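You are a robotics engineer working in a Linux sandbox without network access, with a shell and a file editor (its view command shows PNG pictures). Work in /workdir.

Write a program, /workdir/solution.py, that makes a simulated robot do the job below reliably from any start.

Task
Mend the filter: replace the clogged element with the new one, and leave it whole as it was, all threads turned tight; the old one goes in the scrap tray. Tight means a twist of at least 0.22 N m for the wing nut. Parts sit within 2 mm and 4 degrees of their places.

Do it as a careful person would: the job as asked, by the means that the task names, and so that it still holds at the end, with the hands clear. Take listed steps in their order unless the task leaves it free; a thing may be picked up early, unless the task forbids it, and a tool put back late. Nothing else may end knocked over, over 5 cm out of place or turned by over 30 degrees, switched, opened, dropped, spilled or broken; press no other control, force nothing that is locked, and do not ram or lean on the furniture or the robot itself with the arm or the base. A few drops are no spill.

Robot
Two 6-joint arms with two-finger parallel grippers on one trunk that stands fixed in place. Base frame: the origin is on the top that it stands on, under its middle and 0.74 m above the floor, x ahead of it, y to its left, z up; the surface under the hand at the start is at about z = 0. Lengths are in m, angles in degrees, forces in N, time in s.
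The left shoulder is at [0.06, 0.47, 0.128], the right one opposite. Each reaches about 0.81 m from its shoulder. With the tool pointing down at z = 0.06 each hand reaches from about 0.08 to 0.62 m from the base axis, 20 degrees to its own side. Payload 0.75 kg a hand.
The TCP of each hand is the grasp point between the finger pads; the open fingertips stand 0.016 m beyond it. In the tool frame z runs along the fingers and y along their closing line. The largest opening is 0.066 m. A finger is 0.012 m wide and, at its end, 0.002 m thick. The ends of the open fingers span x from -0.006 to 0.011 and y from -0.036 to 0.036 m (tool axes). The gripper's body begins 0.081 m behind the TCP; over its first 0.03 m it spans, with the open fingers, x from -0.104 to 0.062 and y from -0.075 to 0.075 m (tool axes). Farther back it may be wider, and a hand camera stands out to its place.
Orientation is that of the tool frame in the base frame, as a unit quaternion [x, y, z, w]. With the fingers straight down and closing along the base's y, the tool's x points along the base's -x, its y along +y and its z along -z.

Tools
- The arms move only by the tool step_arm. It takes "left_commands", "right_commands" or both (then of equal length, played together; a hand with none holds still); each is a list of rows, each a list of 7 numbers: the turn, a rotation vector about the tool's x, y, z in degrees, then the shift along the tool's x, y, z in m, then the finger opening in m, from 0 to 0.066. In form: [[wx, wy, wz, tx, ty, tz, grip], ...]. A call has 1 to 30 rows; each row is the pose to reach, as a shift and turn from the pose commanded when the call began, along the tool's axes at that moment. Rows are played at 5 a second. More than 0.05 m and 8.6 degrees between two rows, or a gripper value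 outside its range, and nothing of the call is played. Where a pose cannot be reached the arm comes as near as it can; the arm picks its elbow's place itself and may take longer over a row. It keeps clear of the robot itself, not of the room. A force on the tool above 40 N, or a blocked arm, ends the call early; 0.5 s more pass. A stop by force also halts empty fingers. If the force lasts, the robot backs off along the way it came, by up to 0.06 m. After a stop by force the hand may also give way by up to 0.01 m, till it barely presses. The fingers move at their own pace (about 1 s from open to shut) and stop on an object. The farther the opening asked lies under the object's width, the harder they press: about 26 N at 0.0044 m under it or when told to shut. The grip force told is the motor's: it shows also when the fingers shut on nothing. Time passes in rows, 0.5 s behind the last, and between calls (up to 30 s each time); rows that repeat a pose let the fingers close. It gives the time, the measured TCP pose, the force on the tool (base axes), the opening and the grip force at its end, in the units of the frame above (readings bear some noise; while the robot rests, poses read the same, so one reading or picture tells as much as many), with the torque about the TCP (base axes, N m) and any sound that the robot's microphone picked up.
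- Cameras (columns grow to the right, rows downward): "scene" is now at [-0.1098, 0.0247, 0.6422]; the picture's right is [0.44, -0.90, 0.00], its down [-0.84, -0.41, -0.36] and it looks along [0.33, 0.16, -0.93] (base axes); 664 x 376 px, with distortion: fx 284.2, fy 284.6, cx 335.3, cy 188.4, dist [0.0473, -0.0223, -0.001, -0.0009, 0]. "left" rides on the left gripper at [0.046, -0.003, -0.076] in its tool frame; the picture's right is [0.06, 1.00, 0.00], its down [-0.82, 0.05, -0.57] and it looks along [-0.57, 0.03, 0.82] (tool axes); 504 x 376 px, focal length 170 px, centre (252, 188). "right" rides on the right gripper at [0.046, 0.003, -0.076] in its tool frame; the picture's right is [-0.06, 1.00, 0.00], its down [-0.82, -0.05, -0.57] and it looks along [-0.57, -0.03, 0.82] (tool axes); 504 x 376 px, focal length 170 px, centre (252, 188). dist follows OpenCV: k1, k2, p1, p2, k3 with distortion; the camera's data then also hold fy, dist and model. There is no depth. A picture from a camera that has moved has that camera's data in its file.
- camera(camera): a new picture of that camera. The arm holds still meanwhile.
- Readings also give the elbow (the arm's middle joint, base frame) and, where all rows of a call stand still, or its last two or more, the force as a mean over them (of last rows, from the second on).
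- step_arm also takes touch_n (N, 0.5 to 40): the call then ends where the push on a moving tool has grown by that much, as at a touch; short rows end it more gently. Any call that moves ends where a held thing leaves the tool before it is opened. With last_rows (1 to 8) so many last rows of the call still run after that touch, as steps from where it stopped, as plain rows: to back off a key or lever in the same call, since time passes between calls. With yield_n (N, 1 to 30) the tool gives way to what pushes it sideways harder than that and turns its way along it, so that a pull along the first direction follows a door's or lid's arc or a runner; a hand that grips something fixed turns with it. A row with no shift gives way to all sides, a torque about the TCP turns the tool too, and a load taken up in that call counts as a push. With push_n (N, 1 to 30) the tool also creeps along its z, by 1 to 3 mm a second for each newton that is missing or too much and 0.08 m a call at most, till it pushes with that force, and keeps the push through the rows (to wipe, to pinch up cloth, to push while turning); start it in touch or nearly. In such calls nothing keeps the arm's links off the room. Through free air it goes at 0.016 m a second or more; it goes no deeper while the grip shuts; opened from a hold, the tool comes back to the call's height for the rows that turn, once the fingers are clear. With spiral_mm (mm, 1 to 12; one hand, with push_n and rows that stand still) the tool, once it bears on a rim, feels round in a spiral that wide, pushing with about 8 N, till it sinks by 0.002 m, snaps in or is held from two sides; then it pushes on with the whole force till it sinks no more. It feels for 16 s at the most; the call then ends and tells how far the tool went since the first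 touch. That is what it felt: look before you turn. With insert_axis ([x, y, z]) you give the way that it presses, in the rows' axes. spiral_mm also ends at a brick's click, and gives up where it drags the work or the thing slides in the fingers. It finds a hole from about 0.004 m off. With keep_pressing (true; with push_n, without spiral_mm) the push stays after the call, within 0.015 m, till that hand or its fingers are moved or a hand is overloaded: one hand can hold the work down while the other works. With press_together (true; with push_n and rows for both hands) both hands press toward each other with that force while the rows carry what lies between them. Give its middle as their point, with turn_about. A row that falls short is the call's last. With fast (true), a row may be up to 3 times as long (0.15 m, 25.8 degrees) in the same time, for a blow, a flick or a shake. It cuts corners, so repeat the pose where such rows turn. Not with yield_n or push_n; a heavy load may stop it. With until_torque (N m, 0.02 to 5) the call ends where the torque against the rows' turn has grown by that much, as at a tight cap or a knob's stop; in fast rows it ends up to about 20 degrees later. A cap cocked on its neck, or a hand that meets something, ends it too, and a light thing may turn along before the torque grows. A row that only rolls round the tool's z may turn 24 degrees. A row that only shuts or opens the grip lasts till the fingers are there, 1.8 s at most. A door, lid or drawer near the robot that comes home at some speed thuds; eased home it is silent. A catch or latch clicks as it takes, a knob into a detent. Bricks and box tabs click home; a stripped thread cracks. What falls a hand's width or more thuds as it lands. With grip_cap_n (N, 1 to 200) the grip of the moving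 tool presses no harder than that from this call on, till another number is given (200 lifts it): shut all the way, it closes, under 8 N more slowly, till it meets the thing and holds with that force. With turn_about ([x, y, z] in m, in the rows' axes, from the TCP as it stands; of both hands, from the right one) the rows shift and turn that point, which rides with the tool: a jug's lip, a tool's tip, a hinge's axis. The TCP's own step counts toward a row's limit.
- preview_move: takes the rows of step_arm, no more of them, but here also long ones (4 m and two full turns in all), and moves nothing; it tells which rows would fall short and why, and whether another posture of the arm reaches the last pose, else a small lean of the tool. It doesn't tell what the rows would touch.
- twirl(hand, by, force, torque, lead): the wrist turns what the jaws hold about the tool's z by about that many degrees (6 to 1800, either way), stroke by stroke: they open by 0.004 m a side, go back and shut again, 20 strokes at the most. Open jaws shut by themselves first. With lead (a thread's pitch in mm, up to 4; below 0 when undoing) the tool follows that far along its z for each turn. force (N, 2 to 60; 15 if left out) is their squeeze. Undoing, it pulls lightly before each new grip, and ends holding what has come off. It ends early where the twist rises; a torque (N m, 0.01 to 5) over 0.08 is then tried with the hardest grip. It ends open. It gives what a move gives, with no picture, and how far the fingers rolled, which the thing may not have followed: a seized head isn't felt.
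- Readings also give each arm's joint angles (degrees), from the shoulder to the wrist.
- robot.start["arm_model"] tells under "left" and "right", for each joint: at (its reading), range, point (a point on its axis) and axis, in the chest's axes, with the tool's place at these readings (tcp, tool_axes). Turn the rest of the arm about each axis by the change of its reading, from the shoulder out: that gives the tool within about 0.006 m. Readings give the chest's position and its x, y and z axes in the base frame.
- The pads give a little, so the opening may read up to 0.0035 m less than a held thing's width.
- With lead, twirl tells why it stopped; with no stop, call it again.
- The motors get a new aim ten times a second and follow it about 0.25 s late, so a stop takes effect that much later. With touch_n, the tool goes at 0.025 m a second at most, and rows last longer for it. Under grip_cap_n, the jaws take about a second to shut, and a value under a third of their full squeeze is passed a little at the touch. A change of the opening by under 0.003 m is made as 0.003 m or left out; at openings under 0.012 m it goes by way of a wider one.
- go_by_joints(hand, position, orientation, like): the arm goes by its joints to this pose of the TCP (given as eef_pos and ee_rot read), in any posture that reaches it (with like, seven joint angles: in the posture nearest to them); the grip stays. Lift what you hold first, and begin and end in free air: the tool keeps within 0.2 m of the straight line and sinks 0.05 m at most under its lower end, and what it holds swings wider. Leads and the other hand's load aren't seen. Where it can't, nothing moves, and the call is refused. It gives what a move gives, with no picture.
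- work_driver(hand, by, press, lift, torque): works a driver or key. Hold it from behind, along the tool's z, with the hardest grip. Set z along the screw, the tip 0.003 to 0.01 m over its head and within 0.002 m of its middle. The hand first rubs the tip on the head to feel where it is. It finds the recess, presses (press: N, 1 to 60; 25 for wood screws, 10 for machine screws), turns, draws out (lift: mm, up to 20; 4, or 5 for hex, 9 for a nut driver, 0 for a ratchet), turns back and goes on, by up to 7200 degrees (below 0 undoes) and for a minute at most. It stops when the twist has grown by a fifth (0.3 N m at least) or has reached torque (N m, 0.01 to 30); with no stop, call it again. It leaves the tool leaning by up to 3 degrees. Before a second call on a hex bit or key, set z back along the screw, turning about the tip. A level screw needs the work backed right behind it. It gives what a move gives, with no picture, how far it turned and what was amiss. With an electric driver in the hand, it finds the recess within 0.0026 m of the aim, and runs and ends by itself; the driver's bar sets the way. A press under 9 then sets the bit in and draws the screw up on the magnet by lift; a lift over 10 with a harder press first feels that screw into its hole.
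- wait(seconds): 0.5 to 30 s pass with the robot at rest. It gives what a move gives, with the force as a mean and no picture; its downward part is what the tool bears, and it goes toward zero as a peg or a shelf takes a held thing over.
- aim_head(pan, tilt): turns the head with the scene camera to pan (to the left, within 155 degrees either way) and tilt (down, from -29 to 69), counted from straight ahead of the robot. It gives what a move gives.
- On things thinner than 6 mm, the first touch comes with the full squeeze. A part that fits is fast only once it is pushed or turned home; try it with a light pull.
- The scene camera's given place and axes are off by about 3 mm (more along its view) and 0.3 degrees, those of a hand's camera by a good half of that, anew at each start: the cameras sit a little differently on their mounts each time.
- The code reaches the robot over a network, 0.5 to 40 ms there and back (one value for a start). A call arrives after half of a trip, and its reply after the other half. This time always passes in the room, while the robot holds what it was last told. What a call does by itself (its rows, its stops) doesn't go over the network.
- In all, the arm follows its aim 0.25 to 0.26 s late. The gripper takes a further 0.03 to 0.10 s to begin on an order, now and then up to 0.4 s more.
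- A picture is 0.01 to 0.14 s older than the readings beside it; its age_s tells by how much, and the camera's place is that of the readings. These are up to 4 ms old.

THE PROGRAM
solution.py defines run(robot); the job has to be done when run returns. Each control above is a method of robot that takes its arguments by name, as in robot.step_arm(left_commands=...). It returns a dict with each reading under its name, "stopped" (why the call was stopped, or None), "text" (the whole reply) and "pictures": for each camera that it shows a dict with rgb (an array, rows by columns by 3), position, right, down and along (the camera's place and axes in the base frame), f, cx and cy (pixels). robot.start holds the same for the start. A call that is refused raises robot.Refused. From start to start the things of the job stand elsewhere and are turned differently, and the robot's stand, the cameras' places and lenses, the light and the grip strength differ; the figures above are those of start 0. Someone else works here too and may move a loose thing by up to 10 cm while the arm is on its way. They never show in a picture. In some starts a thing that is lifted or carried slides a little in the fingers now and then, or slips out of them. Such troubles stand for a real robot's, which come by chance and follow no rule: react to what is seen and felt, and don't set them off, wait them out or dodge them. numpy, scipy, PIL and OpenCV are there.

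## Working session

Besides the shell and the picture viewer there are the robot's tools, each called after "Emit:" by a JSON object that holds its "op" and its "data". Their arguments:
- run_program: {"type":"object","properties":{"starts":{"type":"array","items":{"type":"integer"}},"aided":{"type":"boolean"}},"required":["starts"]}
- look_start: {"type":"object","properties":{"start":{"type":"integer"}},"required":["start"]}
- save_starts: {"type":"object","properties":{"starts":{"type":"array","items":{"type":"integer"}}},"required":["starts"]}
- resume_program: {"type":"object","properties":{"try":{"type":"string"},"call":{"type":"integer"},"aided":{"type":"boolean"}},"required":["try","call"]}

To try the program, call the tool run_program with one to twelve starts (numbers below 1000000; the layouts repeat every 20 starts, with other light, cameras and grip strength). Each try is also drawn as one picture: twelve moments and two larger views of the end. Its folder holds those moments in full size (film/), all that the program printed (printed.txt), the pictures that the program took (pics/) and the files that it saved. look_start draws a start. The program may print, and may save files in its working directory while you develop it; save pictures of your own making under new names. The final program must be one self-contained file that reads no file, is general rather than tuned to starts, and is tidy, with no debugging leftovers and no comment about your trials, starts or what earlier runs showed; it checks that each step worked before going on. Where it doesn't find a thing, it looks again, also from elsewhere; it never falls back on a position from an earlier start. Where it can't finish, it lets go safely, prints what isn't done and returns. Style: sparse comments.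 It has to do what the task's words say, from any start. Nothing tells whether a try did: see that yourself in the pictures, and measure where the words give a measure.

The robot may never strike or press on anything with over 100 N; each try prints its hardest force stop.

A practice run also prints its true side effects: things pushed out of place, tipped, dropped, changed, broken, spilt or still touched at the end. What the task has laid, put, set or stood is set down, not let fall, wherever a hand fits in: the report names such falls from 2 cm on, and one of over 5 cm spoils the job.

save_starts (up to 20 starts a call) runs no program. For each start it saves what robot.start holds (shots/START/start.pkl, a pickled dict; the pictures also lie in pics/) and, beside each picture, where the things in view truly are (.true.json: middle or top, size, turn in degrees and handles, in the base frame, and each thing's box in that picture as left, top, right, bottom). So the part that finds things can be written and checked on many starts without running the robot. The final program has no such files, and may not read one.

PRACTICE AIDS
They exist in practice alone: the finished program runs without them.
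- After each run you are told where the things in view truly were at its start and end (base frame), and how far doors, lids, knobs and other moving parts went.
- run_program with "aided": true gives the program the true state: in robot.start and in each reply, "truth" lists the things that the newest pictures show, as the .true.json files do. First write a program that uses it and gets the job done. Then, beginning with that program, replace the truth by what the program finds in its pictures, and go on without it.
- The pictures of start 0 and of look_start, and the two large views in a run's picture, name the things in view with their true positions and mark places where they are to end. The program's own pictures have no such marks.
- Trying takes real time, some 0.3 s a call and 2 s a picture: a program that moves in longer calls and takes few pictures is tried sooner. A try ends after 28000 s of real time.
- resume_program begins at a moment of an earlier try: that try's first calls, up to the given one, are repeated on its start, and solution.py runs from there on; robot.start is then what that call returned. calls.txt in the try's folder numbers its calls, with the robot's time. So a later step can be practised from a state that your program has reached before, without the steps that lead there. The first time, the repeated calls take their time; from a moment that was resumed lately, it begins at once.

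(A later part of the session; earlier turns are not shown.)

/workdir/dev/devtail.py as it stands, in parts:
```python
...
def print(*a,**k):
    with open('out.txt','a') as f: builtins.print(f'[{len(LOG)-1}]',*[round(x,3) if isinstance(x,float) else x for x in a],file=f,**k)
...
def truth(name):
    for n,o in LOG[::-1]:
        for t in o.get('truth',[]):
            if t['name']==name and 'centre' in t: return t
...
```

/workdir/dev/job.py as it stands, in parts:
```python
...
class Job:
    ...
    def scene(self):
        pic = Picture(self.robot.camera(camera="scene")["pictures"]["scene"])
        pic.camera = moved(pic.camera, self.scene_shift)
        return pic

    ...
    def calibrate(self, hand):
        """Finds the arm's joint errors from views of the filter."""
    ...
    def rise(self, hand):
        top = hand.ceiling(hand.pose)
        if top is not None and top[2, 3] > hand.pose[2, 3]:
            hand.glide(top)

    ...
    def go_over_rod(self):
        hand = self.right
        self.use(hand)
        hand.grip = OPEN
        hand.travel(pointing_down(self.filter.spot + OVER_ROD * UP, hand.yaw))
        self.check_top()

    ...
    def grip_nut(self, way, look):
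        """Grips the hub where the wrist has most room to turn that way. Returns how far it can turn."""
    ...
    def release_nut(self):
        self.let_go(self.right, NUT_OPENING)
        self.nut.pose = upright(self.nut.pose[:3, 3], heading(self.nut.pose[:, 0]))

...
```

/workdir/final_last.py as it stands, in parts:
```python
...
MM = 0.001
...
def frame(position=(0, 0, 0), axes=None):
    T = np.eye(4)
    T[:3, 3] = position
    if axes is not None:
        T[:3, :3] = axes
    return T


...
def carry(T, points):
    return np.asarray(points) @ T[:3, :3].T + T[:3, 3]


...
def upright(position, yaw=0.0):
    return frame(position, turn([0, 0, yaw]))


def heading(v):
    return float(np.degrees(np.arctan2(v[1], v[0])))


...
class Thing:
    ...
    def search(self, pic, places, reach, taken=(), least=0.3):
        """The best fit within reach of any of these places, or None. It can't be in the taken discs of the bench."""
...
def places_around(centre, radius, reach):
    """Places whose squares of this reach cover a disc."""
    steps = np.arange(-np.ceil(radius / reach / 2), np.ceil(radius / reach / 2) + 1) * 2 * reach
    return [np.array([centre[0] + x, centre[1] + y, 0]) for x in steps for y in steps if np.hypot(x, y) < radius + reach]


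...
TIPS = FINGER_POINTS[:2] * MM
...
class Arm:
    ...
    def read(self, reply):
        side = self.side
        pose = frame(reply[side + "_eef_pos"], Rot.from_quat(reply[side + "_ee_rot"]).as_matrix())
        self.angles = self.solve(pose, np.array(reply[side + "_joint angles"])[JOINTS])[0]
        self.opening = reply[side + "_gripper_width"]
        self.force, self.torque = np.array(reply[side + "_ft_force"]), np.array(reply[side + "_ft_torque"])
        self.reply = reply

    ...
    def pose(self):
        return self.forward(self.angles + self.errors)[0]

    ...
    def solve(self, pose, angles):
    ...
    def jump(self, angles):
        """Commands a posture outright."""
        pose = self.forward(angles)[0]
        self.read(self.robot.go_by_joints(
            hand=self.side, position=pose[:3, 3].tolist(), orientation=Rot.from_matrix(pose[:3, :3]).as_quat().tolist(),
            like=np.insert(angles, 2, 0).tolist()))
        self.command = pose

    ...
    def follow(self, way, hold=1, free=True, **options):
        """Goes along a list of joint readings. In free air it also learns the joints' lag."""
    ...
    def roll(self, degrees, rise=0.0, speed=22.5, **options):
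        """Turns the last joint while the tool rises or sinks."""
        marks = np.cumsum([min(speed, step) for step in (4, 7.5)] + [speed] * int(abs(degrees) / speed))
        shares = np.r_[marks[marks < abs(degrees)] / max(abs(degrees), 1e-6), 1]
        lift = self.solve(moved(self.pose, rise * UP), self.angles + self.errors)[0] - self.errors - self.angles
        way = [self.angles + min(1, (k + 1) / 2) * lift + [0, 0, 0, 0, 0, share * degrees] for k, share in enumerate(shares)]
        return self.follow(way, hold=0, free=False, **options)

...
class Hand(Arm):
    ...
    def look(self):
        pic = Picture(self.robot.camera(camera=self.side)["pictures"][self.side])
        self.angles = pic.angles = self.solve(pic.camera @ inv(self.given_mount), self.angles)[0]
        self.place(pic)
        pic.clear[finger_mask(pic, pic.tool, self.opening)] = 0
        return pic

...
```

View /workdir/v.png

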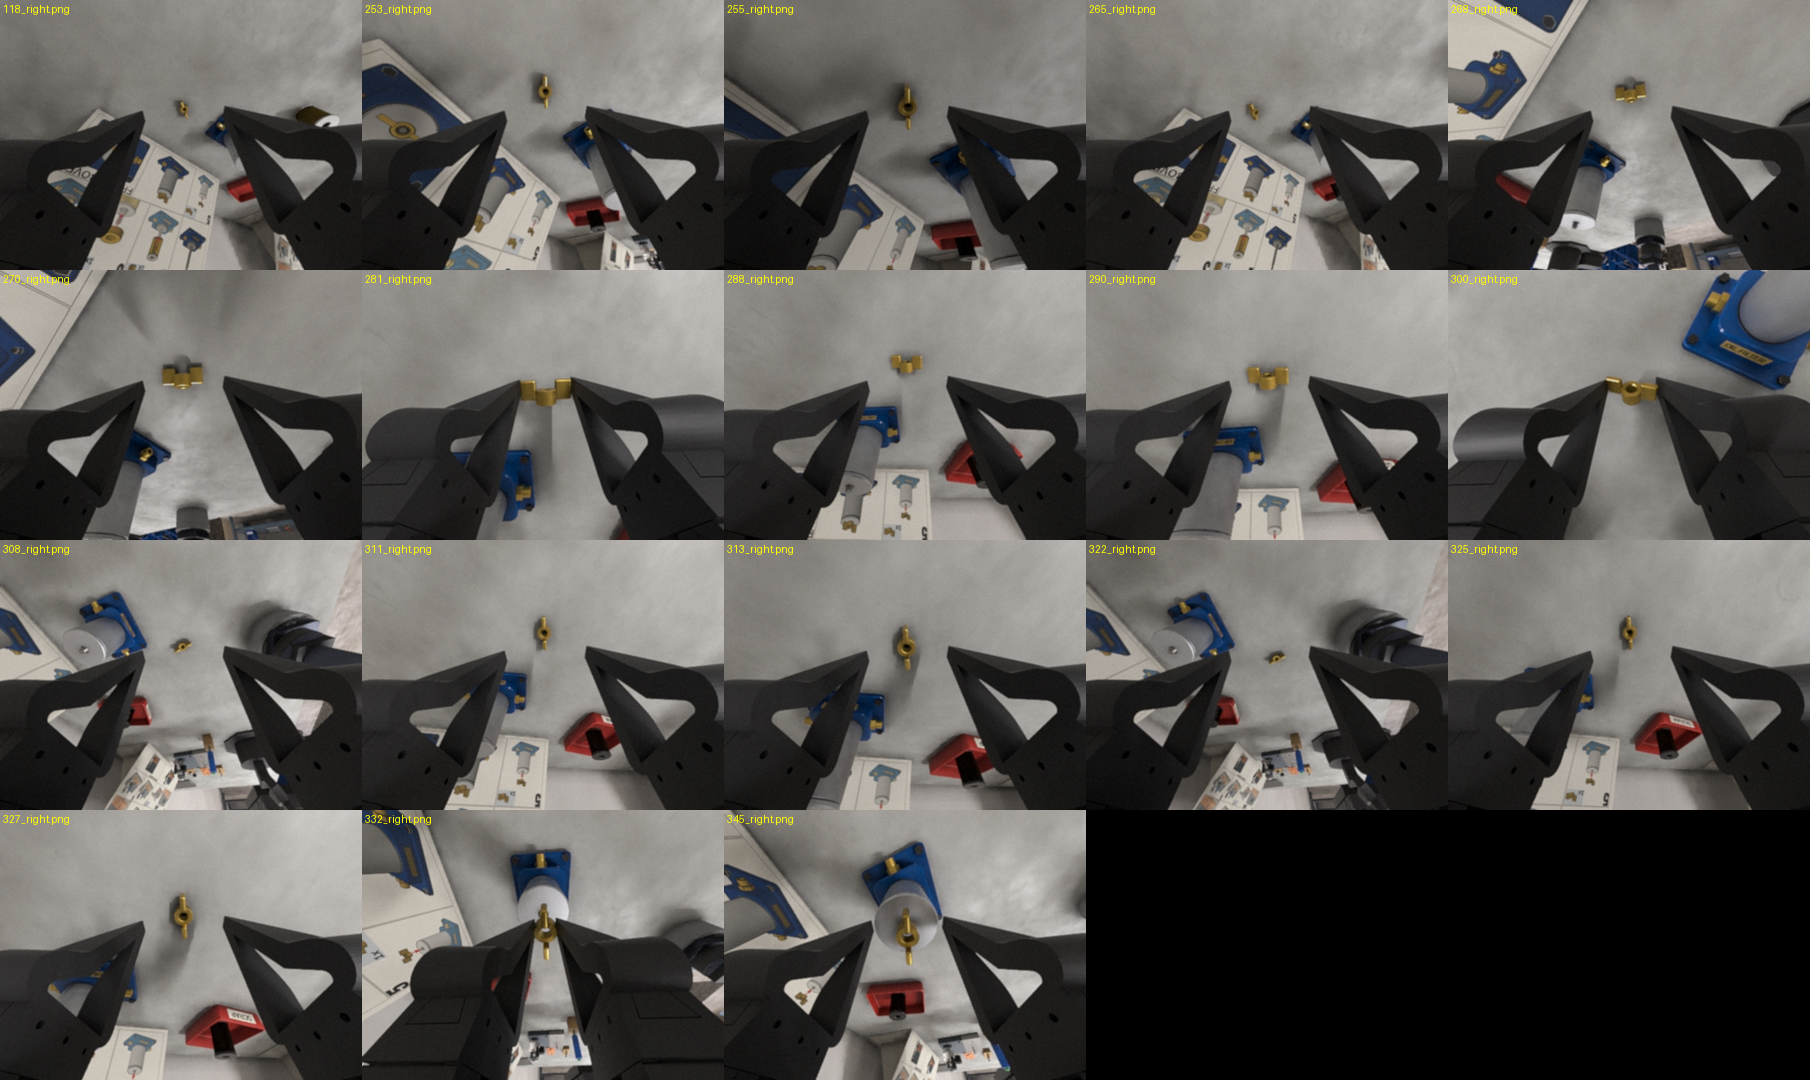

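Emit:
{"op": "run_program", "data": {"starts": [1101,1103,1106,1109,1112,1115,1116,1118,1120,1124,1131,1137]}}

```text
start 1101: the program ran to its end; ended at 497 s after 288 calls; force stops 0; side effects: none; picture: runs/053_start1101/film.png
truly, at the start (base frame, m): new element middle [0.196, -0.11, 0.028], turned 138.0 degrees; filter cover middle [0.36, -0.12, 0.067], turned -90.0 degrees; wing nut middle [0.36, -0.12, 0.116], turned -90.0 degrees; scrap tray top [0.363, 0.004, 0.004], turned 82.0 degrees; scrap tray middle [0.363, 0.004, 0.015], turned 82.0 degrees; filter leaflet middle [0.588, -0.115, 0.133], turned -100.0 degrees; gauging probe middle [0.27, 0.37, 0.066], turned -90.0 degrees
truly, at the end (base frame, m): new element middle [0.359, -0.12, 0.062], turned 138.0 degrees; filter cover middle [0.36, -0.12, 0.067], turned -89.0 degrees; wing nut middle [0.36, -0.12, 0.116], turned -61.0 degrees; clogged element middle [0.366, 0.005, 0.032], turned -73.0 degrees; scrap tray top [0.363, 0.004, 0.004], turned 82.0 degrees; gauging probe middle [0.27, 0.37, 0.066], turned -90.0 degrees; probe slide middle [0.409, 0.432, 0.079], slid to 0.0 (shut 0.0, open 0.042); swing arm middle [0.423, 0.447, 0.08], turned to 80.0 degrees (shut 0.0, open 80.0); copper test workpiece middle [0.36, 0.73, 0.008], turned -90.0 degrees; probe leaflet middle [0.619, 0.54, 0.133], turned -90.0 degrees
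truly, parts that move: probe slide slides from 0 (shut) to 42 (open) mm: 0 at the start, 0 to 0 on the way, 0 at the end; swing arm turns from 0 (shut) to 80 (open) degrees: 80 at the start, 80 to 80 on the way, 80 at the end
The filter is mended and the clogged element is in the scrap tray.

start 1103: the program ran to its end; ended at 510 s after 306 calls; force stops 0; side effects: none; picture: runs/053_start1103/film.png
truly, at the start (base frame, m): new element middle [0.404, 0.043, 0.028], turned 153.0 degrees; filter cover middle [0.36, -0.12, 0.067], turned -90.0 degrees; wing nut middle [0.36, -0.12, 0.116], turned -90.0 degrees; scrap tray top [0.218, 0.115, 0.004], turned -50.0 degrees; scrap tray middle [0.218, 0.115, 0.015], turned -50.0 degrees; filter leaflet middle [0.586, -0.069, 0.133], turned -90.0 degrees; gauging probe middle [0.27, 0.37, 0.066], turned -90.0 degrees; probe slide middle [0.409, 0.432, 0.079], slid to 0.0 (shut 0.0, open 0.042)
truly, at the end (base frame, m): new element middle [0.36, -0.12, 0.062], turned 124.0 degrees; filter cover middle [0.36, -0.119, 0.067], turned -90.0 degrees; wing nut middle [0.36, -0.12, 0.116], turned -67.0 degrees; clogged element middle [0.215, 0.11, 0.032], turned -46.0 degrees; scrap tray top [0.218, 0.115, 0.004], turned -50.0 degrees; gauging probe middle [0.27, 0.37, 0.066], turned -90.0 degrees; probe slide middle [0.409, 0.432, 0.079], slid to 0.0 (shut 0.0, open 0.042); swing arm middle [0.423, 0.447, 0.08], turned to 80.0 degrees (shut 0.0, open 80.0); copper test workpiece middle [0.36, 0.73, 0.008], turned -90.0 degrees; probe leaflet middle [0.619, 0.54, 0.133], turned -90.0 degrees
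truly, parts that move: probe slide slides from 0 (shut) to 42 (open) mm: 0 at the start, 0 to 0 on the way, 0 at the end; swing arm turns from 0 (shut) to 80 (open) degrees: 80 at the start, 80 to 80 on the way, 80 at the end
The filter is mended and the clogged element is in the scrap tray.

start 1106: the program ran to its end; ended at 509 s after 297 calls; force stops 0; side effects: none; picture: runs/053_start1106/film.png
truly, at the start (base frame, m): new element middle [0.317, -0.024, 0.028], turned 140.0 degrees; filter cover middle [0.31, -0.12, 0.067], turned -90.0 degrees; wing nut middle [0.31, -0.12, 0.116], turned -90.0 degrees; scrap tray top [0.215, 0.08, 0.004], turned -178.0 degrees; scrap tray middle [0.215, 0.08, 0.015], turned -178.0 degrees; filter leaflet middle [0.527, -0.251, 0.133], turned -87.0 degrees; gauging probe middle [0.22, 0.37, 0.066], turned -90.0 degrees; probe slide middle [0.359, 0.432, 0.079], slid to 0.0 (shut 0.0, open 0.042); swing arm middle [0.373, 0.447, 0.08], turned to 80.0 degrees (shut 0.0, open 80.0)
truly, at the end (base frame, m): new element middle [0.31, -0.12, 0.062], turned 108.0 degrees; filter cover middle [0.309, -0.12, 0.067], turned -90.0 degrees; wing nut middle [0.31, -0.12, 0.116], turned -65.0 degrees; clogged element middle [0.215, 0.073, 0.032], turned -122.0 degrees; scrap tray top [0.215, 0.08, 0.004], turned -178.0 degrees; probe slide middle [0.359, 0.432, 0.079], slid to 0.0 (shut 0.0, open 0.042); swing arm middle [0.373, 0.447, 0.08], turned to 80.0 degrees (shut 0.0, open 80.0); gauging probe middle [0.22, 0.37, 0.066], turned -90.0 degrees; probe leaflet middle [0.569, 0.54, 0.133], turned -90.0 degrees; copper test workpiece middle [0.31, 0.73, 0.008], turned -90.0 degrees; filter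 leaflet middle [0.527, -0.251, 0.133], turned -87.0 degrees
truly, parts that move: probe slide slides from 0 (shut) to 42 (open) mm: 0 at the start, 0 to 0 on the way, 0 at the end; swing arm turns from 0 (shut) to 80 (open) degrees: 80 at the start, 80 to 80 on the way, 80 at the end
The filter is mended and the clogged element is in the scrap tray.

start 1109: the program ran to its end; ended at 550 s after 314 calls; force stops 0; side effects: none; picture: runs/053_start1109/film.png
truly, at the start (base frame, m): new element middle [0.223, 0.072, 0.028], turned 132.0 degrees; filter cover middle [0.36, -0.12, 0.067], turned -90.0 degrees; wing nut middle [0.36, -0.12, 0.116], turned -90.0 degrees; scrap tray top [0.383, 0.057, 0.004], turned -173.0 degrees; scrap tray middle [0.383, 0.057, 0.015], turned -173.0 degrees; gauging probe middle [0.27, 0.37, 0.066], turned -90.0 degrees; filter leaflet middle [0.599, -0.151, 0.133], turned -94.0 degrees; probe slide middle [0.409, 0.432, 0.079], slid to 0.0 (shut 0.0, open 0.042); swing arm middle [0.423, 0.447, 0.08], turned to 80.0 degrees (shut 0.0, open 80.0)
truly, at the end (base frame, m): new element middle [0.36, -0.12, 0.062], turned 132.0 degrees; filter cover middle [0.359, -0.12, 0.067], turned -91.0 degrees; wing nut middle [0.36, -0.12, 0.116], turned -67.0 degrees; clogged element middle [0.383, 0.059, 0.032], turned -93.0 degrees; scrap tray top [0.383, 0.057, 0.004], turned -173.0 degrees; gauging probe middle [0.27, 0.37, 0.066], turned -90.0 degrees; probe slide middle [0.409, 0.432, 0.079], slid to 0.0 (shut 0.0, open 0.042); swing arm middle [0.423, 0.447, 0.08], turned to 80.0 degrees (shut 0.0, open 80.0); copper test workpiece middle [0.36, 0.73, 0.008], turned -90.0 degrees; probe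 leaflet middle [0.619, 0.54, 0.133], turned -90.0 degrees
truly, parts that move: probe slide slides from 0 (shut) to 42 (open) mm: 0 at the start, 0 to 0 on the way, 0 at the end; swing arm turns from 0 (shut) to 80 (open) degrees: 80 at the start, 80 to 80 on the way, 80 at the end
The filter is mended and the clogged element is in the scrap tray.

start 1112: the program ran to its end; ended at 501 s after 292 calls; force stops 0; side effects: none; picture: runs/053_start1112/film.png
truly, at the start (base frame, m): new element middle [0.14, -0.243, 0.028], turned 174.0 degrees; filter cover middle [0.26, -0.22, 0.067], turned -90.0 degrees; wing nut middle [0.26, -0.22, 0.116], turned -90.0 degrees; scrap tray top [0.39, 0.008, 0.004], turned -82.0 degrees; swing arm middle [0.323, 0.347, 0.08], turned to 80.0 degrees (shut 0.0, open 80.0); probe slide middle [0.309, 0.332, 0.079], slid to 0.0 (shut 0.0, open 0.042); filter leaflet middle [0.441, -0.345, 0.133], turned -92.0 degrees; probe leaflet middle [0.519, 0.44, 0.133], turned -90.0 degrees; gauging probe middle [0.17, 0.27, 0.066], turned -90.0 degrees; copper test workpiece middle [0.26, 0.63, 0.008], turned -90.0 degrees
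truly, at the end (base frame, m): filter cover middle [0.26, -0.221, 0.067], turned -132.0 degrees; wing nut middle [0.26, -0.22, 0.116], turned -71.0 degrees; clogged element middle [0.39, 0.008, 0.032], turned -80.0 degrees; scrap tray top [0.39, 0.008, 0.004], turned -82.0 degrees; swing arm middle [0.323, 0.347, 0.08], turned to 80.0 degrees (shut 0.0, open 80.0); probe slide middle [0.309, 0.332, 0.079], slid to 0.0 (shut 0.0, open 0.042); filter leaflet middle [0.441, -0.345, 0.133], turned -92.0 degrees; gauging probe middle [0.17, 0.27, 0.066], turned -90.0 degrees; probe leaflet middle [0.519, 0.44, 0.133], turned -90.0 degrees; copper test workpiece middle [0.26, 0.63, 0.008], turned -90.0 degrees
truly, parts that move: swing arm turns from 0 (shut) to 80 (open) degrees: 80 at the start, 80 to 80 on the way, 80 at the end; probe slide slides from 0 (shut) to 42 (open) mm: 0 at the start, 0 to 0 on the way, 0 at the end
The filter is mended and the clogged element is in the scrap tray.

start 1115: the program ran to its end; ended at 506 s after 299 calls; force stops 0; side effects: none; picture: runs/053_start1115/film.png
truly, at the start (base frame, m): new element middle [0.337, -0.008, 0.028], turned 123.0 degrees; filter cover middle [0.36, -0.12, 0.067], turned -90.0 degrees; wing nut middle [0.36, -0.12, 0.116], turned -90.0 degrees; scrap tray top [0.252, 0.154, 0.004], turned -86.0 degrees; scrap tray middle [0.252, 0.154, 0.015], turned -86.0 degrees; gauging probe middle [0.27, 0.37, 0.066], turned -90.0 degrees; filter leaflet middle [0.608, -0.124, 0.133], turned -86.0 degrees; probe slide middle [0.409, 0.432, 0.079], slid to 0.0 (shut 0.0, open 0.042); swing arm middle [0.423, 0.447, 0.08], turned to 80.0 degrees (shut 0.0, open 80.0)
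truly, at the end (base frame, m): new element middle [0.36, -0.12, 0.062], turned 123.0 degrees; filter cover middle [0.36, -0.119, 0.067], turned -93.0 degrees; wing nut middle [0.36, -0.12, 0.116], turned -65.0 degrees; clogged element middle [0.252, 0.158, 0.032], turned -61.0 degrees; scrap tray top [0.252, 0.154, 0.004], turned -86.0 degrees; gauging probe middle [0.27, 0.37, 0.066], turned -90.0 degrees; probe slide middle [0.409, 0.432, 0.079], slid to 0.0 (shut 0.0, open 0.042); swing arm middle [0.423, 0.447, 0.08], turned to 80.0 degrees (shut 0.0, open 80.0); copper test workpiece middle [0.36, 0.73, 0.008], turned -90.0 degrees; probe leaflet middle [0.619, 0.54, 0.133], turned -90.0 degrees; scrap tray middle [0.252, 0.154, 0.015], turned -86.0 degrees
truly, parts that move: probe slide slides from 0 (shut) to 42 (open) mm: 0 at the start, 0 to 0 on the way, 0 at the end; swing arm turns from 0 (shut) to 80 (open) degrees: 80 at the start, 80 to 80 on the way, 80 at the end
The filter is mended and the clogged element is in the scrap tray.

start 1116: the program ran to its end; ended at 505 s after 295 calls; force stops 0; side effects: none; picture: runs/053_start1116/film.png
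truly, at the start (base frame, m): new element middle [0.169, -0.055, 0.028], turned -115.0 degrees; filter cover middle [0.31, -0.12, 0.067], turned -90.0 degrees; wing nut middle [0.31, -0.12, 0.116], turned -90.0 degrees; scrap tray top [0.299, 0.187, 0.004], turned -75.0 degrees; filter leaflet middle [0.539, -0.113, 0.133], turned -85.0 degrees; scrap tray middle [0.299, 0.187, 0.015], turned -75.0 degrees; gauging probe middle [0.22, 0.37, 0.066], turned -90.0 degrees; probe slide middle [0.359, 0.432, 0.079], slid to 0.0 (shut 0.0, open 0.042)
truly, at the end (base frame, m): new element middle [0.31, -0.12, 0.062], turned -115.0 degrees; filter cover middle [0.311, -0.12, 0.067], turned -89.0 degrees; wing nut middle [0.31, -0.12, 0.116], turned -68.0 degrees; clogged element middle [0.298, 0.188, 0.032], turned -45.0 degrees; scrap tray top [0.299, 0.187, 0.004], turned -75.0 degrees; probe slide middle [0.359, 0.432, 0.079], slid to 0.0 (shut 0.0, open 0.042); swing arm middle [0.373, 0.447, 0.08], turned to 80.0 degrees (shut 0.0, open 80.0); gauging probe middle [0.22, 0.37, 0.066], turned -90.0 degrees; probe leaflet middle [0.569, 0.54, 0.133], turned -90.0 degrees; copper test workpiece middle [0.31, 0.73, 0.008], turned -90.0 degrees; scrap tray middle [0.299, 0.187, 0.015], turned -75.0 degrees
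truly, parts that move: probe slide slides from 0 (shut) to 42 (open) mm: 0 at the start, 0 to 0 on the way, 0 at the end; swing arm turns from 0 (shut) to 80 (open) degrees: 80 at the start, 80 to 80 on the way, 80 at the end
The filter is mended and the clogged element is in the scrap tray.

start 1118: the program ran to its end; ended at 504 s after 291 calls; force stops 0; side effects: none; picture: runs/053_start1118/film.png
truly, at the start (base frame, m): new element middle [0.369, -0.005, 0.028], turned 35.0 degrees; filter cover middle [0.36, -0.12, 0.067], turned -90.0 degrees; wing nut middle [0.36, -0.12, 0.116], turned -90.0 degrees; scrap tray top [0.248, 0.133, 0.004], turned -62.0 degrees; scrap tray middle [0.248, 0.133, 0.015], turned -62.0 degrees; filter leaflet middle [0.59, -0.21, 0.133], turned -88.0 degrees; gauging probe middle [0.27, 0.37, 0.066], turned -90.0 degrees; probe slide middle [0.409, 0.432, 0.079], slid to 0.0 (shut 0.0, open 0.042); swing arm middle [0.423, 0.447, 0.08], turned to 80.0 degrees (shut 0.0, open 80.0)
truly, at the end (base frame, m): new element middle [0.36, -0.12, 0.062], turned 35.0 degrees; filter cover middle [0.36, -0.119, 0.067], turned -89.0 degrees; wing nut middle [0.36, -0.12, 0.116], turned -71.0 degrees; clogged element middle [0.248, 0.134, 0.032], turned -45.0 degrees; scrap tray top [0.248, 0.133, 0.004], turned -62.0 degrees; gauging probe middle [0.27, 0.37, 0.066], turned -90.0 degrees; probe slide middle [0.409, 0.432, 0.079], slid to 0.0 (shut 0.0, open 0.042); swing arm middle [0.423, 0.447, 0.08], turned to 80.0 degrees (shut 0.0, open 80.0); copper test workpiece middle [0.36, 0.73, 0.008], turned -90.0 degrees; probe leaflet middle [0.619, 0.54, 0.133], turned -90.0 degrees; scrap tray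 middle [0.248, 0.133, 0.015], turned -62.0 degrees
truly, parts that move: probe slide slides from 0 (shut) to 42 (open) mm: 0 at the start, 0 to 0 on the way, 0 at the end; swing arm turns from 0 (shut) to 80 (open) degrees: 80 at the start, 80 to 80 on the way, 80 at the end
The filter is mended and the clogged element is in the scrap tray.

start 1120: the program ran to its end; ended at 540 s after 324 calls; force stops 0; side effects: none; picture: runs/053_start1120/film.png
truly, at the start (base frame, m): new element middle [0.288, 0.066, 0.028], turned -68.0 degrees; filter cover middle [0.31, -0.07, 0.067], turned -90.0 degrees; wing nut middle [0.31, -0.07, 0.116], turned -90.0 degrees; scrap tray top [0.217, 0.201, 0.004], turned -66.0 degrees; scrap tray middle [0.217, 0.201, 0.015], turned -66.0 degrees; filter leaflet middle [0.512, -0.035, 0.133], turned -96.0 degrees; gauging probe middle [0.22, 0.42, 0.066], turned -90.0 degrees; probe slide middle [0.359, 0.482, 0.079], slid to 0.0 (shut 0.0, open 0.042); swing arm middle [0.373, 0.497, 0.08], turned to 80.0 degrees (shut 0.0, open 80.0)
truly, at the end (base frame, m): new element middle [0.309, -0.07, 0.062], turned -19.0 degrees; filter cover middle [0.31, -0.071, 0.067], turned -74.0 degrees; wing nut middle [0.31, -0.07, 0.116], turned -70.0 degrees; clogged element middle [0.214, 0.202, 0.032], turned -31.0 degrees; scrap tray top [0.217, 0.201, 0.004], turned -66.0 degrees; gauging probe middle [0.22, 0.42, 0.066], turned -90.0 degrees; probe slide middle [0.359, 0.482, 0.079], slid to 0.0 (shut 0.0, open 0.042); swing arm middle [0.373, 0.497, 0.08], turned to 80.0 degrees (shut 0.0, open 80.0); probe leaflet middle [0.569, 0.59, 0.133], turned -90.0 degrees; scrap tray middle [0.217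, 0.201, 0.015], turned -66.0 degrees; copper test workpiece middle [0.31, 0.78, 0.008], turned -90.0 degrees
truly, parts that move: probe slide slides from 0 (shut) to 42 (open) mm: 0 at the start, 0 to 0 on the way, 0 at the end; swing arm turns from 0 (shut) to 80 (open) degrees: 80 at the start, 80 to 80 on the way, 80 at the end
The filter is mended and the clogged element is in the scrap tray.

start 1124: the program ran to its end; ended at 476 s after 291 calls; force stops 0; side effects: none; picture: runs/053_start1124/film.png
truly, at the start (base frame, m): new element middle [0.249, 0.005, 0.028], turned 33.0 degrees; filter cover middle [0.31, -0.17, 0.067], turned -90.0 degrees; wing nut middle [0.31, -0.17, 0.116], turned -90.0 degrees; scrap tray top [0.359, -0.039, 0.004], turned -8.0 degrees; scrap tray middle [0.359, -0.039, 0.015], turned -8.0 degrees; filter leaflet middle [0.56, -0.039, 0.133], turned -95.0 degrees; gauging probe middle [0.22, 0.32, 0.066], turned -90.0 degrees; probe slide middle [0.359, 0.382, 0.079], slid to 0.0 (shut 0.0, open 0.042); swing arm middle [0.373, 0.397, 0.08], turned to 80.0 degrees (shut 0.0, open 80.0)
truly, at the end (base frame, m): new element middle [0.31, -0.17, 0.062], turned 3.0 degrees; filter cover middle [0.311, -0.17, 0.067], turned -91.0 degrees; wing nut middle [0.31, -0.17, 0.116], turned -70.0 degrees; clogged element middle [0.354, -0.035, 0.032], turned -31.0 degrees; scrap tray top [0.359, -0.039, 0.004], turned -8.0 degrees; swing arm middle [0.373, 0.397, 0.08], turned to 80.0 degrees (shut 0.0, open 80.0); probe slide middle [0.359, 0.382, 0.079], slid to 0.0 (shut 0.0, open 0.042); gauging probe middle [0.22, 0.32, 0.066], turned -90.0 degrees; probe leaflet middle [0.569, 0.49,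 0.133], turned -90.0 degrees; copper test workpiece middle [0.31, 0.68, 0.008], turned -90.0 degrees
truly, parts that move: probe slide slides from 0 (shut) to 42 (open) mm: 0 at the start, 0 to 0 on the way, 0 at the end; swing arm turns from 0 (shut) to 80 (open) degrees: 80 at the start, 80 to 80 on the way, 80 at the end
The filter is mended and the clogged element is in the scrap tray.

start 1131: the program ran to its end; ended at 518 s after 304 calls; force stops 0; side effects: none; picture: runs/053_start1131/film.png
truly, at the start (base frame, m): new element middle [0.358, 0.023, 0.028], turned 34.0 degrees; filter cover middle [0.36, -0.12, 0.067], turned -90.0 degrees; wing nut middle [0.36, -0.12, 0.116], turned -90.0 degrees; scrap tray top [0.163, 0.007, 0.004], turned -69.0 degrees; scrap tray middle [0.163, 0.007, 0.015], turned -69.0 degrees; filter leaflet middle [0.6, -0.082, 0.133], turned -85.0 degrees; gauging probe middle [0.27, 0.37, 0.066], turned -90.0 degrees; probe slide middle [0.409, 0.432, 0.079], slid to 0.0 (shut 0.0, open 0.042)
truly, at the end (base frame, m): new element middle [0.36, -0.119, 0.062], turned -12.0 degrees; filter cover middle [0.361, -0.12, 0.067], turned -90.0 degrees; wing nut middle [0.36, -0.12, 0.116], turned -68.0 degrees; clogged element middle [0.161, 0.009, 0.032], turned -89.0 degrees; gauging probe middle [0.27, 0.37, 0.066], turned -90.0 degrees; probe slide middle [0.409, 0.432, 0.079], slid to 0.0 (shut 0.0, open 0.042); swing arm middle [0.423, 0.447, 0.08], turned to 80.0 degrees (shut 0.0, open 80.0); copper test workpiece middle [0.36, 0.73, 0.008], turned -90.0 degrees; probe leaflet middle [0.619, 0.54, 0.133], turned -90.0 degrees
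truly, parts that move: probe slide slides from 0 (shut) to 42 (open) mm: 0 at the start, 0 to 0 on the way, 0 at the end; swing arm turns from 0 (shut) to 80 (open) degrees: 80 at the start, 80 to 80 on the way, 80 at the end
The filter is mended and the clogged element is in the scrap tray.

start 1137: the program ran to its end; ended at 505 s after 295 calls; force stops 0; side effects: none; picture: runs/053_start1137/film.png
truly, at the start (base frame, m): new element middle [0.33, -0.227, 0.028], turned -105.0 degrees; filter cover middle [0.31, -0.12, 0.067], turned -90.0 degrees; wing nut middle [0.31, -0.12, 0.116], turned -90.0 degrees; scrap tray top [0.307, 0.106, 0.004], turned -121.0 degrees; scrap tray middle [0.307, 0.106, 0.015], turned -121.0 degrees; filter leaflet middle [0.532, -0.225, 0.133], turned -95.0 degrees; gauging probe middle [0.22, 0.37, 0.066], turned -90.0 degrees; probe slide middle [0.359, 0.432, 0.079], slid to 0.0 (shut 0.0, open 0.042)
truly, at the end (base frame, m): new element middle [0.31, -0.12, 0.062], turned -76.0 degrees; filter cover middle [0.31, -0.12, 0.067], turned -90.0 degrees; wing nut middle [0.31, -0.12, 0.116], turned -67.0 degrees; clogged element middle [0.303, 0.108, 0.032], turned -97.0 degrees; scrap tray top [0.307, 0.106, 0.004], turned -121.0 degrees; probe slide middle [0.359, 0.432, 0.079], slid to 0.0 (shut 0.0, open 0.042); swing arm middle [0.373, 0.447, 0.08], turned to 80.0 degrees (shut 0.0, open 80.0); gauging probe middle [0.22, 0.37, 0.066], turned -90.0 degrees; probe leaflet middle [0.569, 0.54, 0.133], turned -90.0 degrees; copper test workpiece middle [0.31, 0.73, 0.008], turned -90.0 degrees; filter leaflet middle [0.532, -0.225, 0.133], turned -95.0 degrees
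truly, parts that move: probe slide slides from 0 (shut) to 42 (open) mm: 0 at the start, 0 to 0 on the way, 0 at the end; swing arm turns from 0 (shut) to 80 (open) degrees: 80 at the start, 80 to 80 on the way, 80 at the end
The filter is mended and the clogged element is in the scrap tray.
```

Emit:
{"op": "save_starts", "data": {"starts": [1101]}}

```text
shots/1101: start.pkl, pics/000_scene.true.json, pics/000_right.true.json, pics/000_left.true.json
```

```bash
cd /workdir; tail -30 runs/053_start1101/calls.txt | awk '{printf "%s@%s:%s ", $1, $2, substr($4,1,3)}'; cat > dev/e20.py <<'EOF'
START,FILTER=1101,[0.36,-0.12]
def main(robot):
    real=robot.start; robot.start=pickle.load(open(f'/workdir/shots/{START}/start.pkl','rb')); job=Job(robot); robot.start=real
    for h in job.hands:
        h.read(real); h.jump(h.angles)
    R,nut=job.right,job.nut
    job.robot.aim_head(pan=0,tilt=65); R.look()
    pic=job.scene()
    job.filter.pose=job.filter.search(pic,places_around(FILTER,0.03,0.025),0.025).pose
    job.filter.pose=upright([*job.filter.pose[:2,3],0],heading(job.filter.pose[:,0]))
    job.tray.pose=frame([0.217,0.201,0]); job.new.pose=frame([0.1,0.1,0])
    job.calibrate(R); job.go_over_rod()
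    nut.grip+=2.5*MM
    R.roll(-30)
    for k in range(8):
        R.follow([R.angles+[0,0,0,0,0,d] for d in (1.5,3)],hold=3,free=False); print('free air',R.torque[2],'lead',R.solve(R.command,R.angles)[0][5]-R.angles[5])
    job.grip_nut(1,True)
    print('tips over the cover',carry(R.pose,TIPS)[:,2].min()*1000-105.6)
    a0=R.angles[5]
    for k in range(40):
        R.follow([R.angles+[0,0,0,0,0,d] for d in (1,2)],hold=6,free=False)
        o=R.reply; R.look(); t=truth('wing nut')
        print(round(R.angles[5]-a0,1),'tq',R.torque[2],'lead',R.solve(R.command,R.angles)[0][5]-R.angles[5],o['right_ft_force'],o['right_finger_force'],t['yaw'])
        if R.torque[2]>0.8 or R.angles[5]>170: break
    job.release_nut(); job.rise(R)
EOF
./mk e20
```

```text
259@441.9:ste 260@444.0:ste 261@446.5:ste 262@446.5:cam 263@448.2:ste 264@449.5:ste 265@454.8:ste 266@455.5:ste 267@457.3:ste 268@459.8:ste 269@459.8:cam 270@461.5:ste 271@462.8:ste 272@468.1:ste 273@468.8:ste 274@470.9:ste 275@473.4:ste 276@473.4:cam 277@475.2:ste 278@476.5:ste 279@484.0:ste 280@484.7:go_ 281@486.2:ste 282@487.7:ste 283@488.4:ste 284@490.2:ste 285@490.2:cam 286@492.7:ste 287@496.8:ste 288@496.8:cam 
```

Emit:
{"op": "resume_program", "data": {"try": "053_start1101", "call": 287, "aided": true}}

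```text
start 1101: the program ran to its end; ended at 616 s after 104 calls; force stops 0; side effects: none; picture: runs/055_start1101/film.png
truly, at the start (base frame, m): new element middle [0.196, -0.11, 0.028], turned 138.0 degrees; filter cover middle [0.36, -0.12, 0.067], turned -90.0 degrees; wing nut middle [0.36, -0.12, 0.116], turned -90.0 degrees; scrap tray top [0.363, 0.004, 0.004], turned 82.0 degrees; scrap tray middle [0.363, 0.004, 0.015], turned 82.0 degrees; filter leaflet middle [0.588, -0.115, 0.133], turned -100.0 degrees; gauging probe middle [0.27, 0.37, 0.066], turned -90.0 degrees
truly, at the end (base frame, m): new element middle [0.359, -0.12, 0.062], turned 138.0 degrees; filter cover middle [0.36, -0.12, 0.067], turned -89.0 degrees; wing nut middle [0.36, -0.12, 0.116], turned -80.0 degrees; clogged element middle [0.366, 0.005, 0.032], turned -73.0 degrees; scrap tray top [0.363, 0.004, 0.004], turned 82.0 degrees; gauging probe middle [0.27, 0.37, 0.066], turned -90.0 degrees; scrap tray middle [0.363, 0.004, 0.015], turned 82.0 degrees; probe slide middle [0.409, 0.432, 0.079], slid to 0.0 (shut 0.0, open 0.042); filter leaflet middle [0.588, -0.115, 0.133], turned -100.0 degrees; swing arm middle [0.423, 0.447, 0.08], turned to 80.0 degrees (shut 0.0, open 80.0); copper test workpiece middle [0.36, 0.73, 0.008], turned -90.0 degrees; probe leaflet middle [0.619, 0.54, 0.133], turned -90.0 degrees
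truly, parts that move: probe slide slides from 0 (shut) to 42 (open) mm: 0 at the start, 0 to 0 on the way, 0 at the end; swing arm turns from 0 (shut) to 80 (open) degrees: 80 at the start, 80 to 80 on the way, 80 at the end
```

```bash
cd /workdir && cp final_052.py solution.py; grep -v "sight\|calib" runs/055_start1101/out.txt | cut -c1-170
```

```text
[7] mount 0.923 [ 1.44  0.88  3.27 -0.11 -0.04  0.27]
[16]   on rod wing nut 0.75 0.84 [  0.41   0.5  105.11   0.04  -0.08 119.33]
[18] free air 0.05 lead 0.029
[19] free air 0.09 lead 0.169
[20] free air 0.06 lead 0.318
[21] free air 0.09 lead 0.562
[22] free air 0.08 lead 0.411
[23] free air 0.08 lead 0.646
[24] free air 0.1 lead 0.258
[25] free air 0.08 lead 0.428
[28]   on rod wing nut 0.76 0.68 [ -0.1    0.14 105.23  -0.03  -0.08 119.28]
[29]   closed wing nut 0.017 0.017 [ 0.03  1.13 19.19]
[29] tips over the cover 2.797
[31] 2.1 tq 0.19 lead 0.007 [2.4, 0.3, 5.3] 32.7 -61.0
[33] 3.9 tq 0.22 lead 0.343 [-1.0, -1.7, 3.2] 32.9 -61.0
[35] 5.7 tq 0.19 lead 0.43 [-0.2, -0.5, 4.7] 33.0 -61.0
[37] 7.4 tq 0.19 lead 0.356 [0.2, -1.1, 4.0] 33.1 -61.0
[39] 9.2 tq 0.18 lead 0.432 [0.0, 0.1, 4.0] 32.6 -61.0
[41] 10.9 tq 0.24 lead 0.444 [2.5, 2.1, 6.9] 32.8 -62.0
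[43] 12.7 tq 0.2 lead 0.298 [-0.4, -1.1, 4.2] 33.2 -62.0
[45] 14.4 tq 0.25 lead 0.493 [2.2, 1.5, 5.4] 33.1 -62.0
[47] 16.1 tq 0.23 lead 0.451 [0.1, -0.8, 3.5] 33.0 -62.0
[49] 18.1 tq 0.24 lead 0.14 [0.1, -1.8, 3.6] 32.8 -62.0
[51] 19.7 tq 0.26 lead 0.53 [-1.6, -3.4, 3.7] 33.0 -62.0
[53] 21.2 tq 0.24 lead 0.618 [-0.3, -0.4, 3.8] 32.6 -63.0
[55] 22.9 tq 0.24 lead 0.466 [-2.7, -3.3, 2.6] 33.1 -63.0
[57] 24.8 tq 0.14 lead 0.19 [-0.7, -1.4, 5.3] 33.1 -63.0
[59] 26.4 tq 0.22 lead 0.542 [-0.5, -1.5, 4.6] 33.3 -63.0
[61] 27.9 tq 0.32 lead 0.721 [1.8, 0.9, 5.0] 32.8 -63.0
[63] 29.3 tq 0.35 lead 0.75 [-2.6, -3.8, 1.9] 33.0 -64.0
[65] 30.5 tq 0.45 lead 0.923 [1.9, 1.6, 5.7] 32.9 -65.0
[67] 31.7 tq 0.53 lead 0.894 [-0.4, -0.6, 4.1] 32.8 -66.0
[69] 32.8 tq 0.47 lead 1.029 [0.2, -0.3, 3.8] 32.9 -67.0
[71] 33.9 tq 0.51 lead 1.05 [-0.9, -2.8, 4.3] 33.6 -68.0
[73] 35.0 tq 0.53 lead 1.116 [0.9, -0.2, 6.2] 33.0 -69.0
[75] 36.0 tq 0.63 lead 1.125 [0.9, -1.1, 4.9] 32.9 -70.0
[77] 37.2 tq 0.61 lead 0.957 [1.4, 0.1, 5.1] 33.5 -71.0
[79] 38.1 tq 0.6 lead 1.242 [-1.3, -2.5, 4.3] 33.2 -72.0
[81] 38.8 tq 0.62 lead 1.389 [2.7, 2.2, 4.6] 32.8 -73.0
[83] 39.6 tq 0.64 lead 1.336 [-1.6, -4.7, 2.7] 32.5 -73.0
[85] 40.3 tq 0.67 lead 1.463 [2.0, 1.1, 6.0] 33.1 -74.0
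[87] 41.1 tq 0.68 lead 1.328 [3.6, 2.3, 6.8] 33.2 -75.0
[89] 41.9 tq 0.73 lead 1.41 [1.4, -0.1, 5.7] 33.6 -76.0
[91] 42.6 tq 0.72 lead 1.411 [-1.6, -4.0, 4.5] 32.6 -76.0
[93] 43.2 tq 0.67 lead 1.515 [-2.4, -3.1, 1.4] 32.7 -77.0
[95] 44.0 tq 0.75 lead 1.419 [-1.7, -4.7, 2.7] 32.8 -78.0
[97] 44.9 tq 0.8 lead 1.255 [-3.4, -6.5, 1.4] 32.4 -78.0
[99] 45.6 tq 0.79 lead 1.389 [-2.3, -3.8, 2.5] 33.1 -79.0
[101] 46.4 tq 0.84 lead 1.385 [-2.5, -2.8, 3.7] 33.0 -80.0
```

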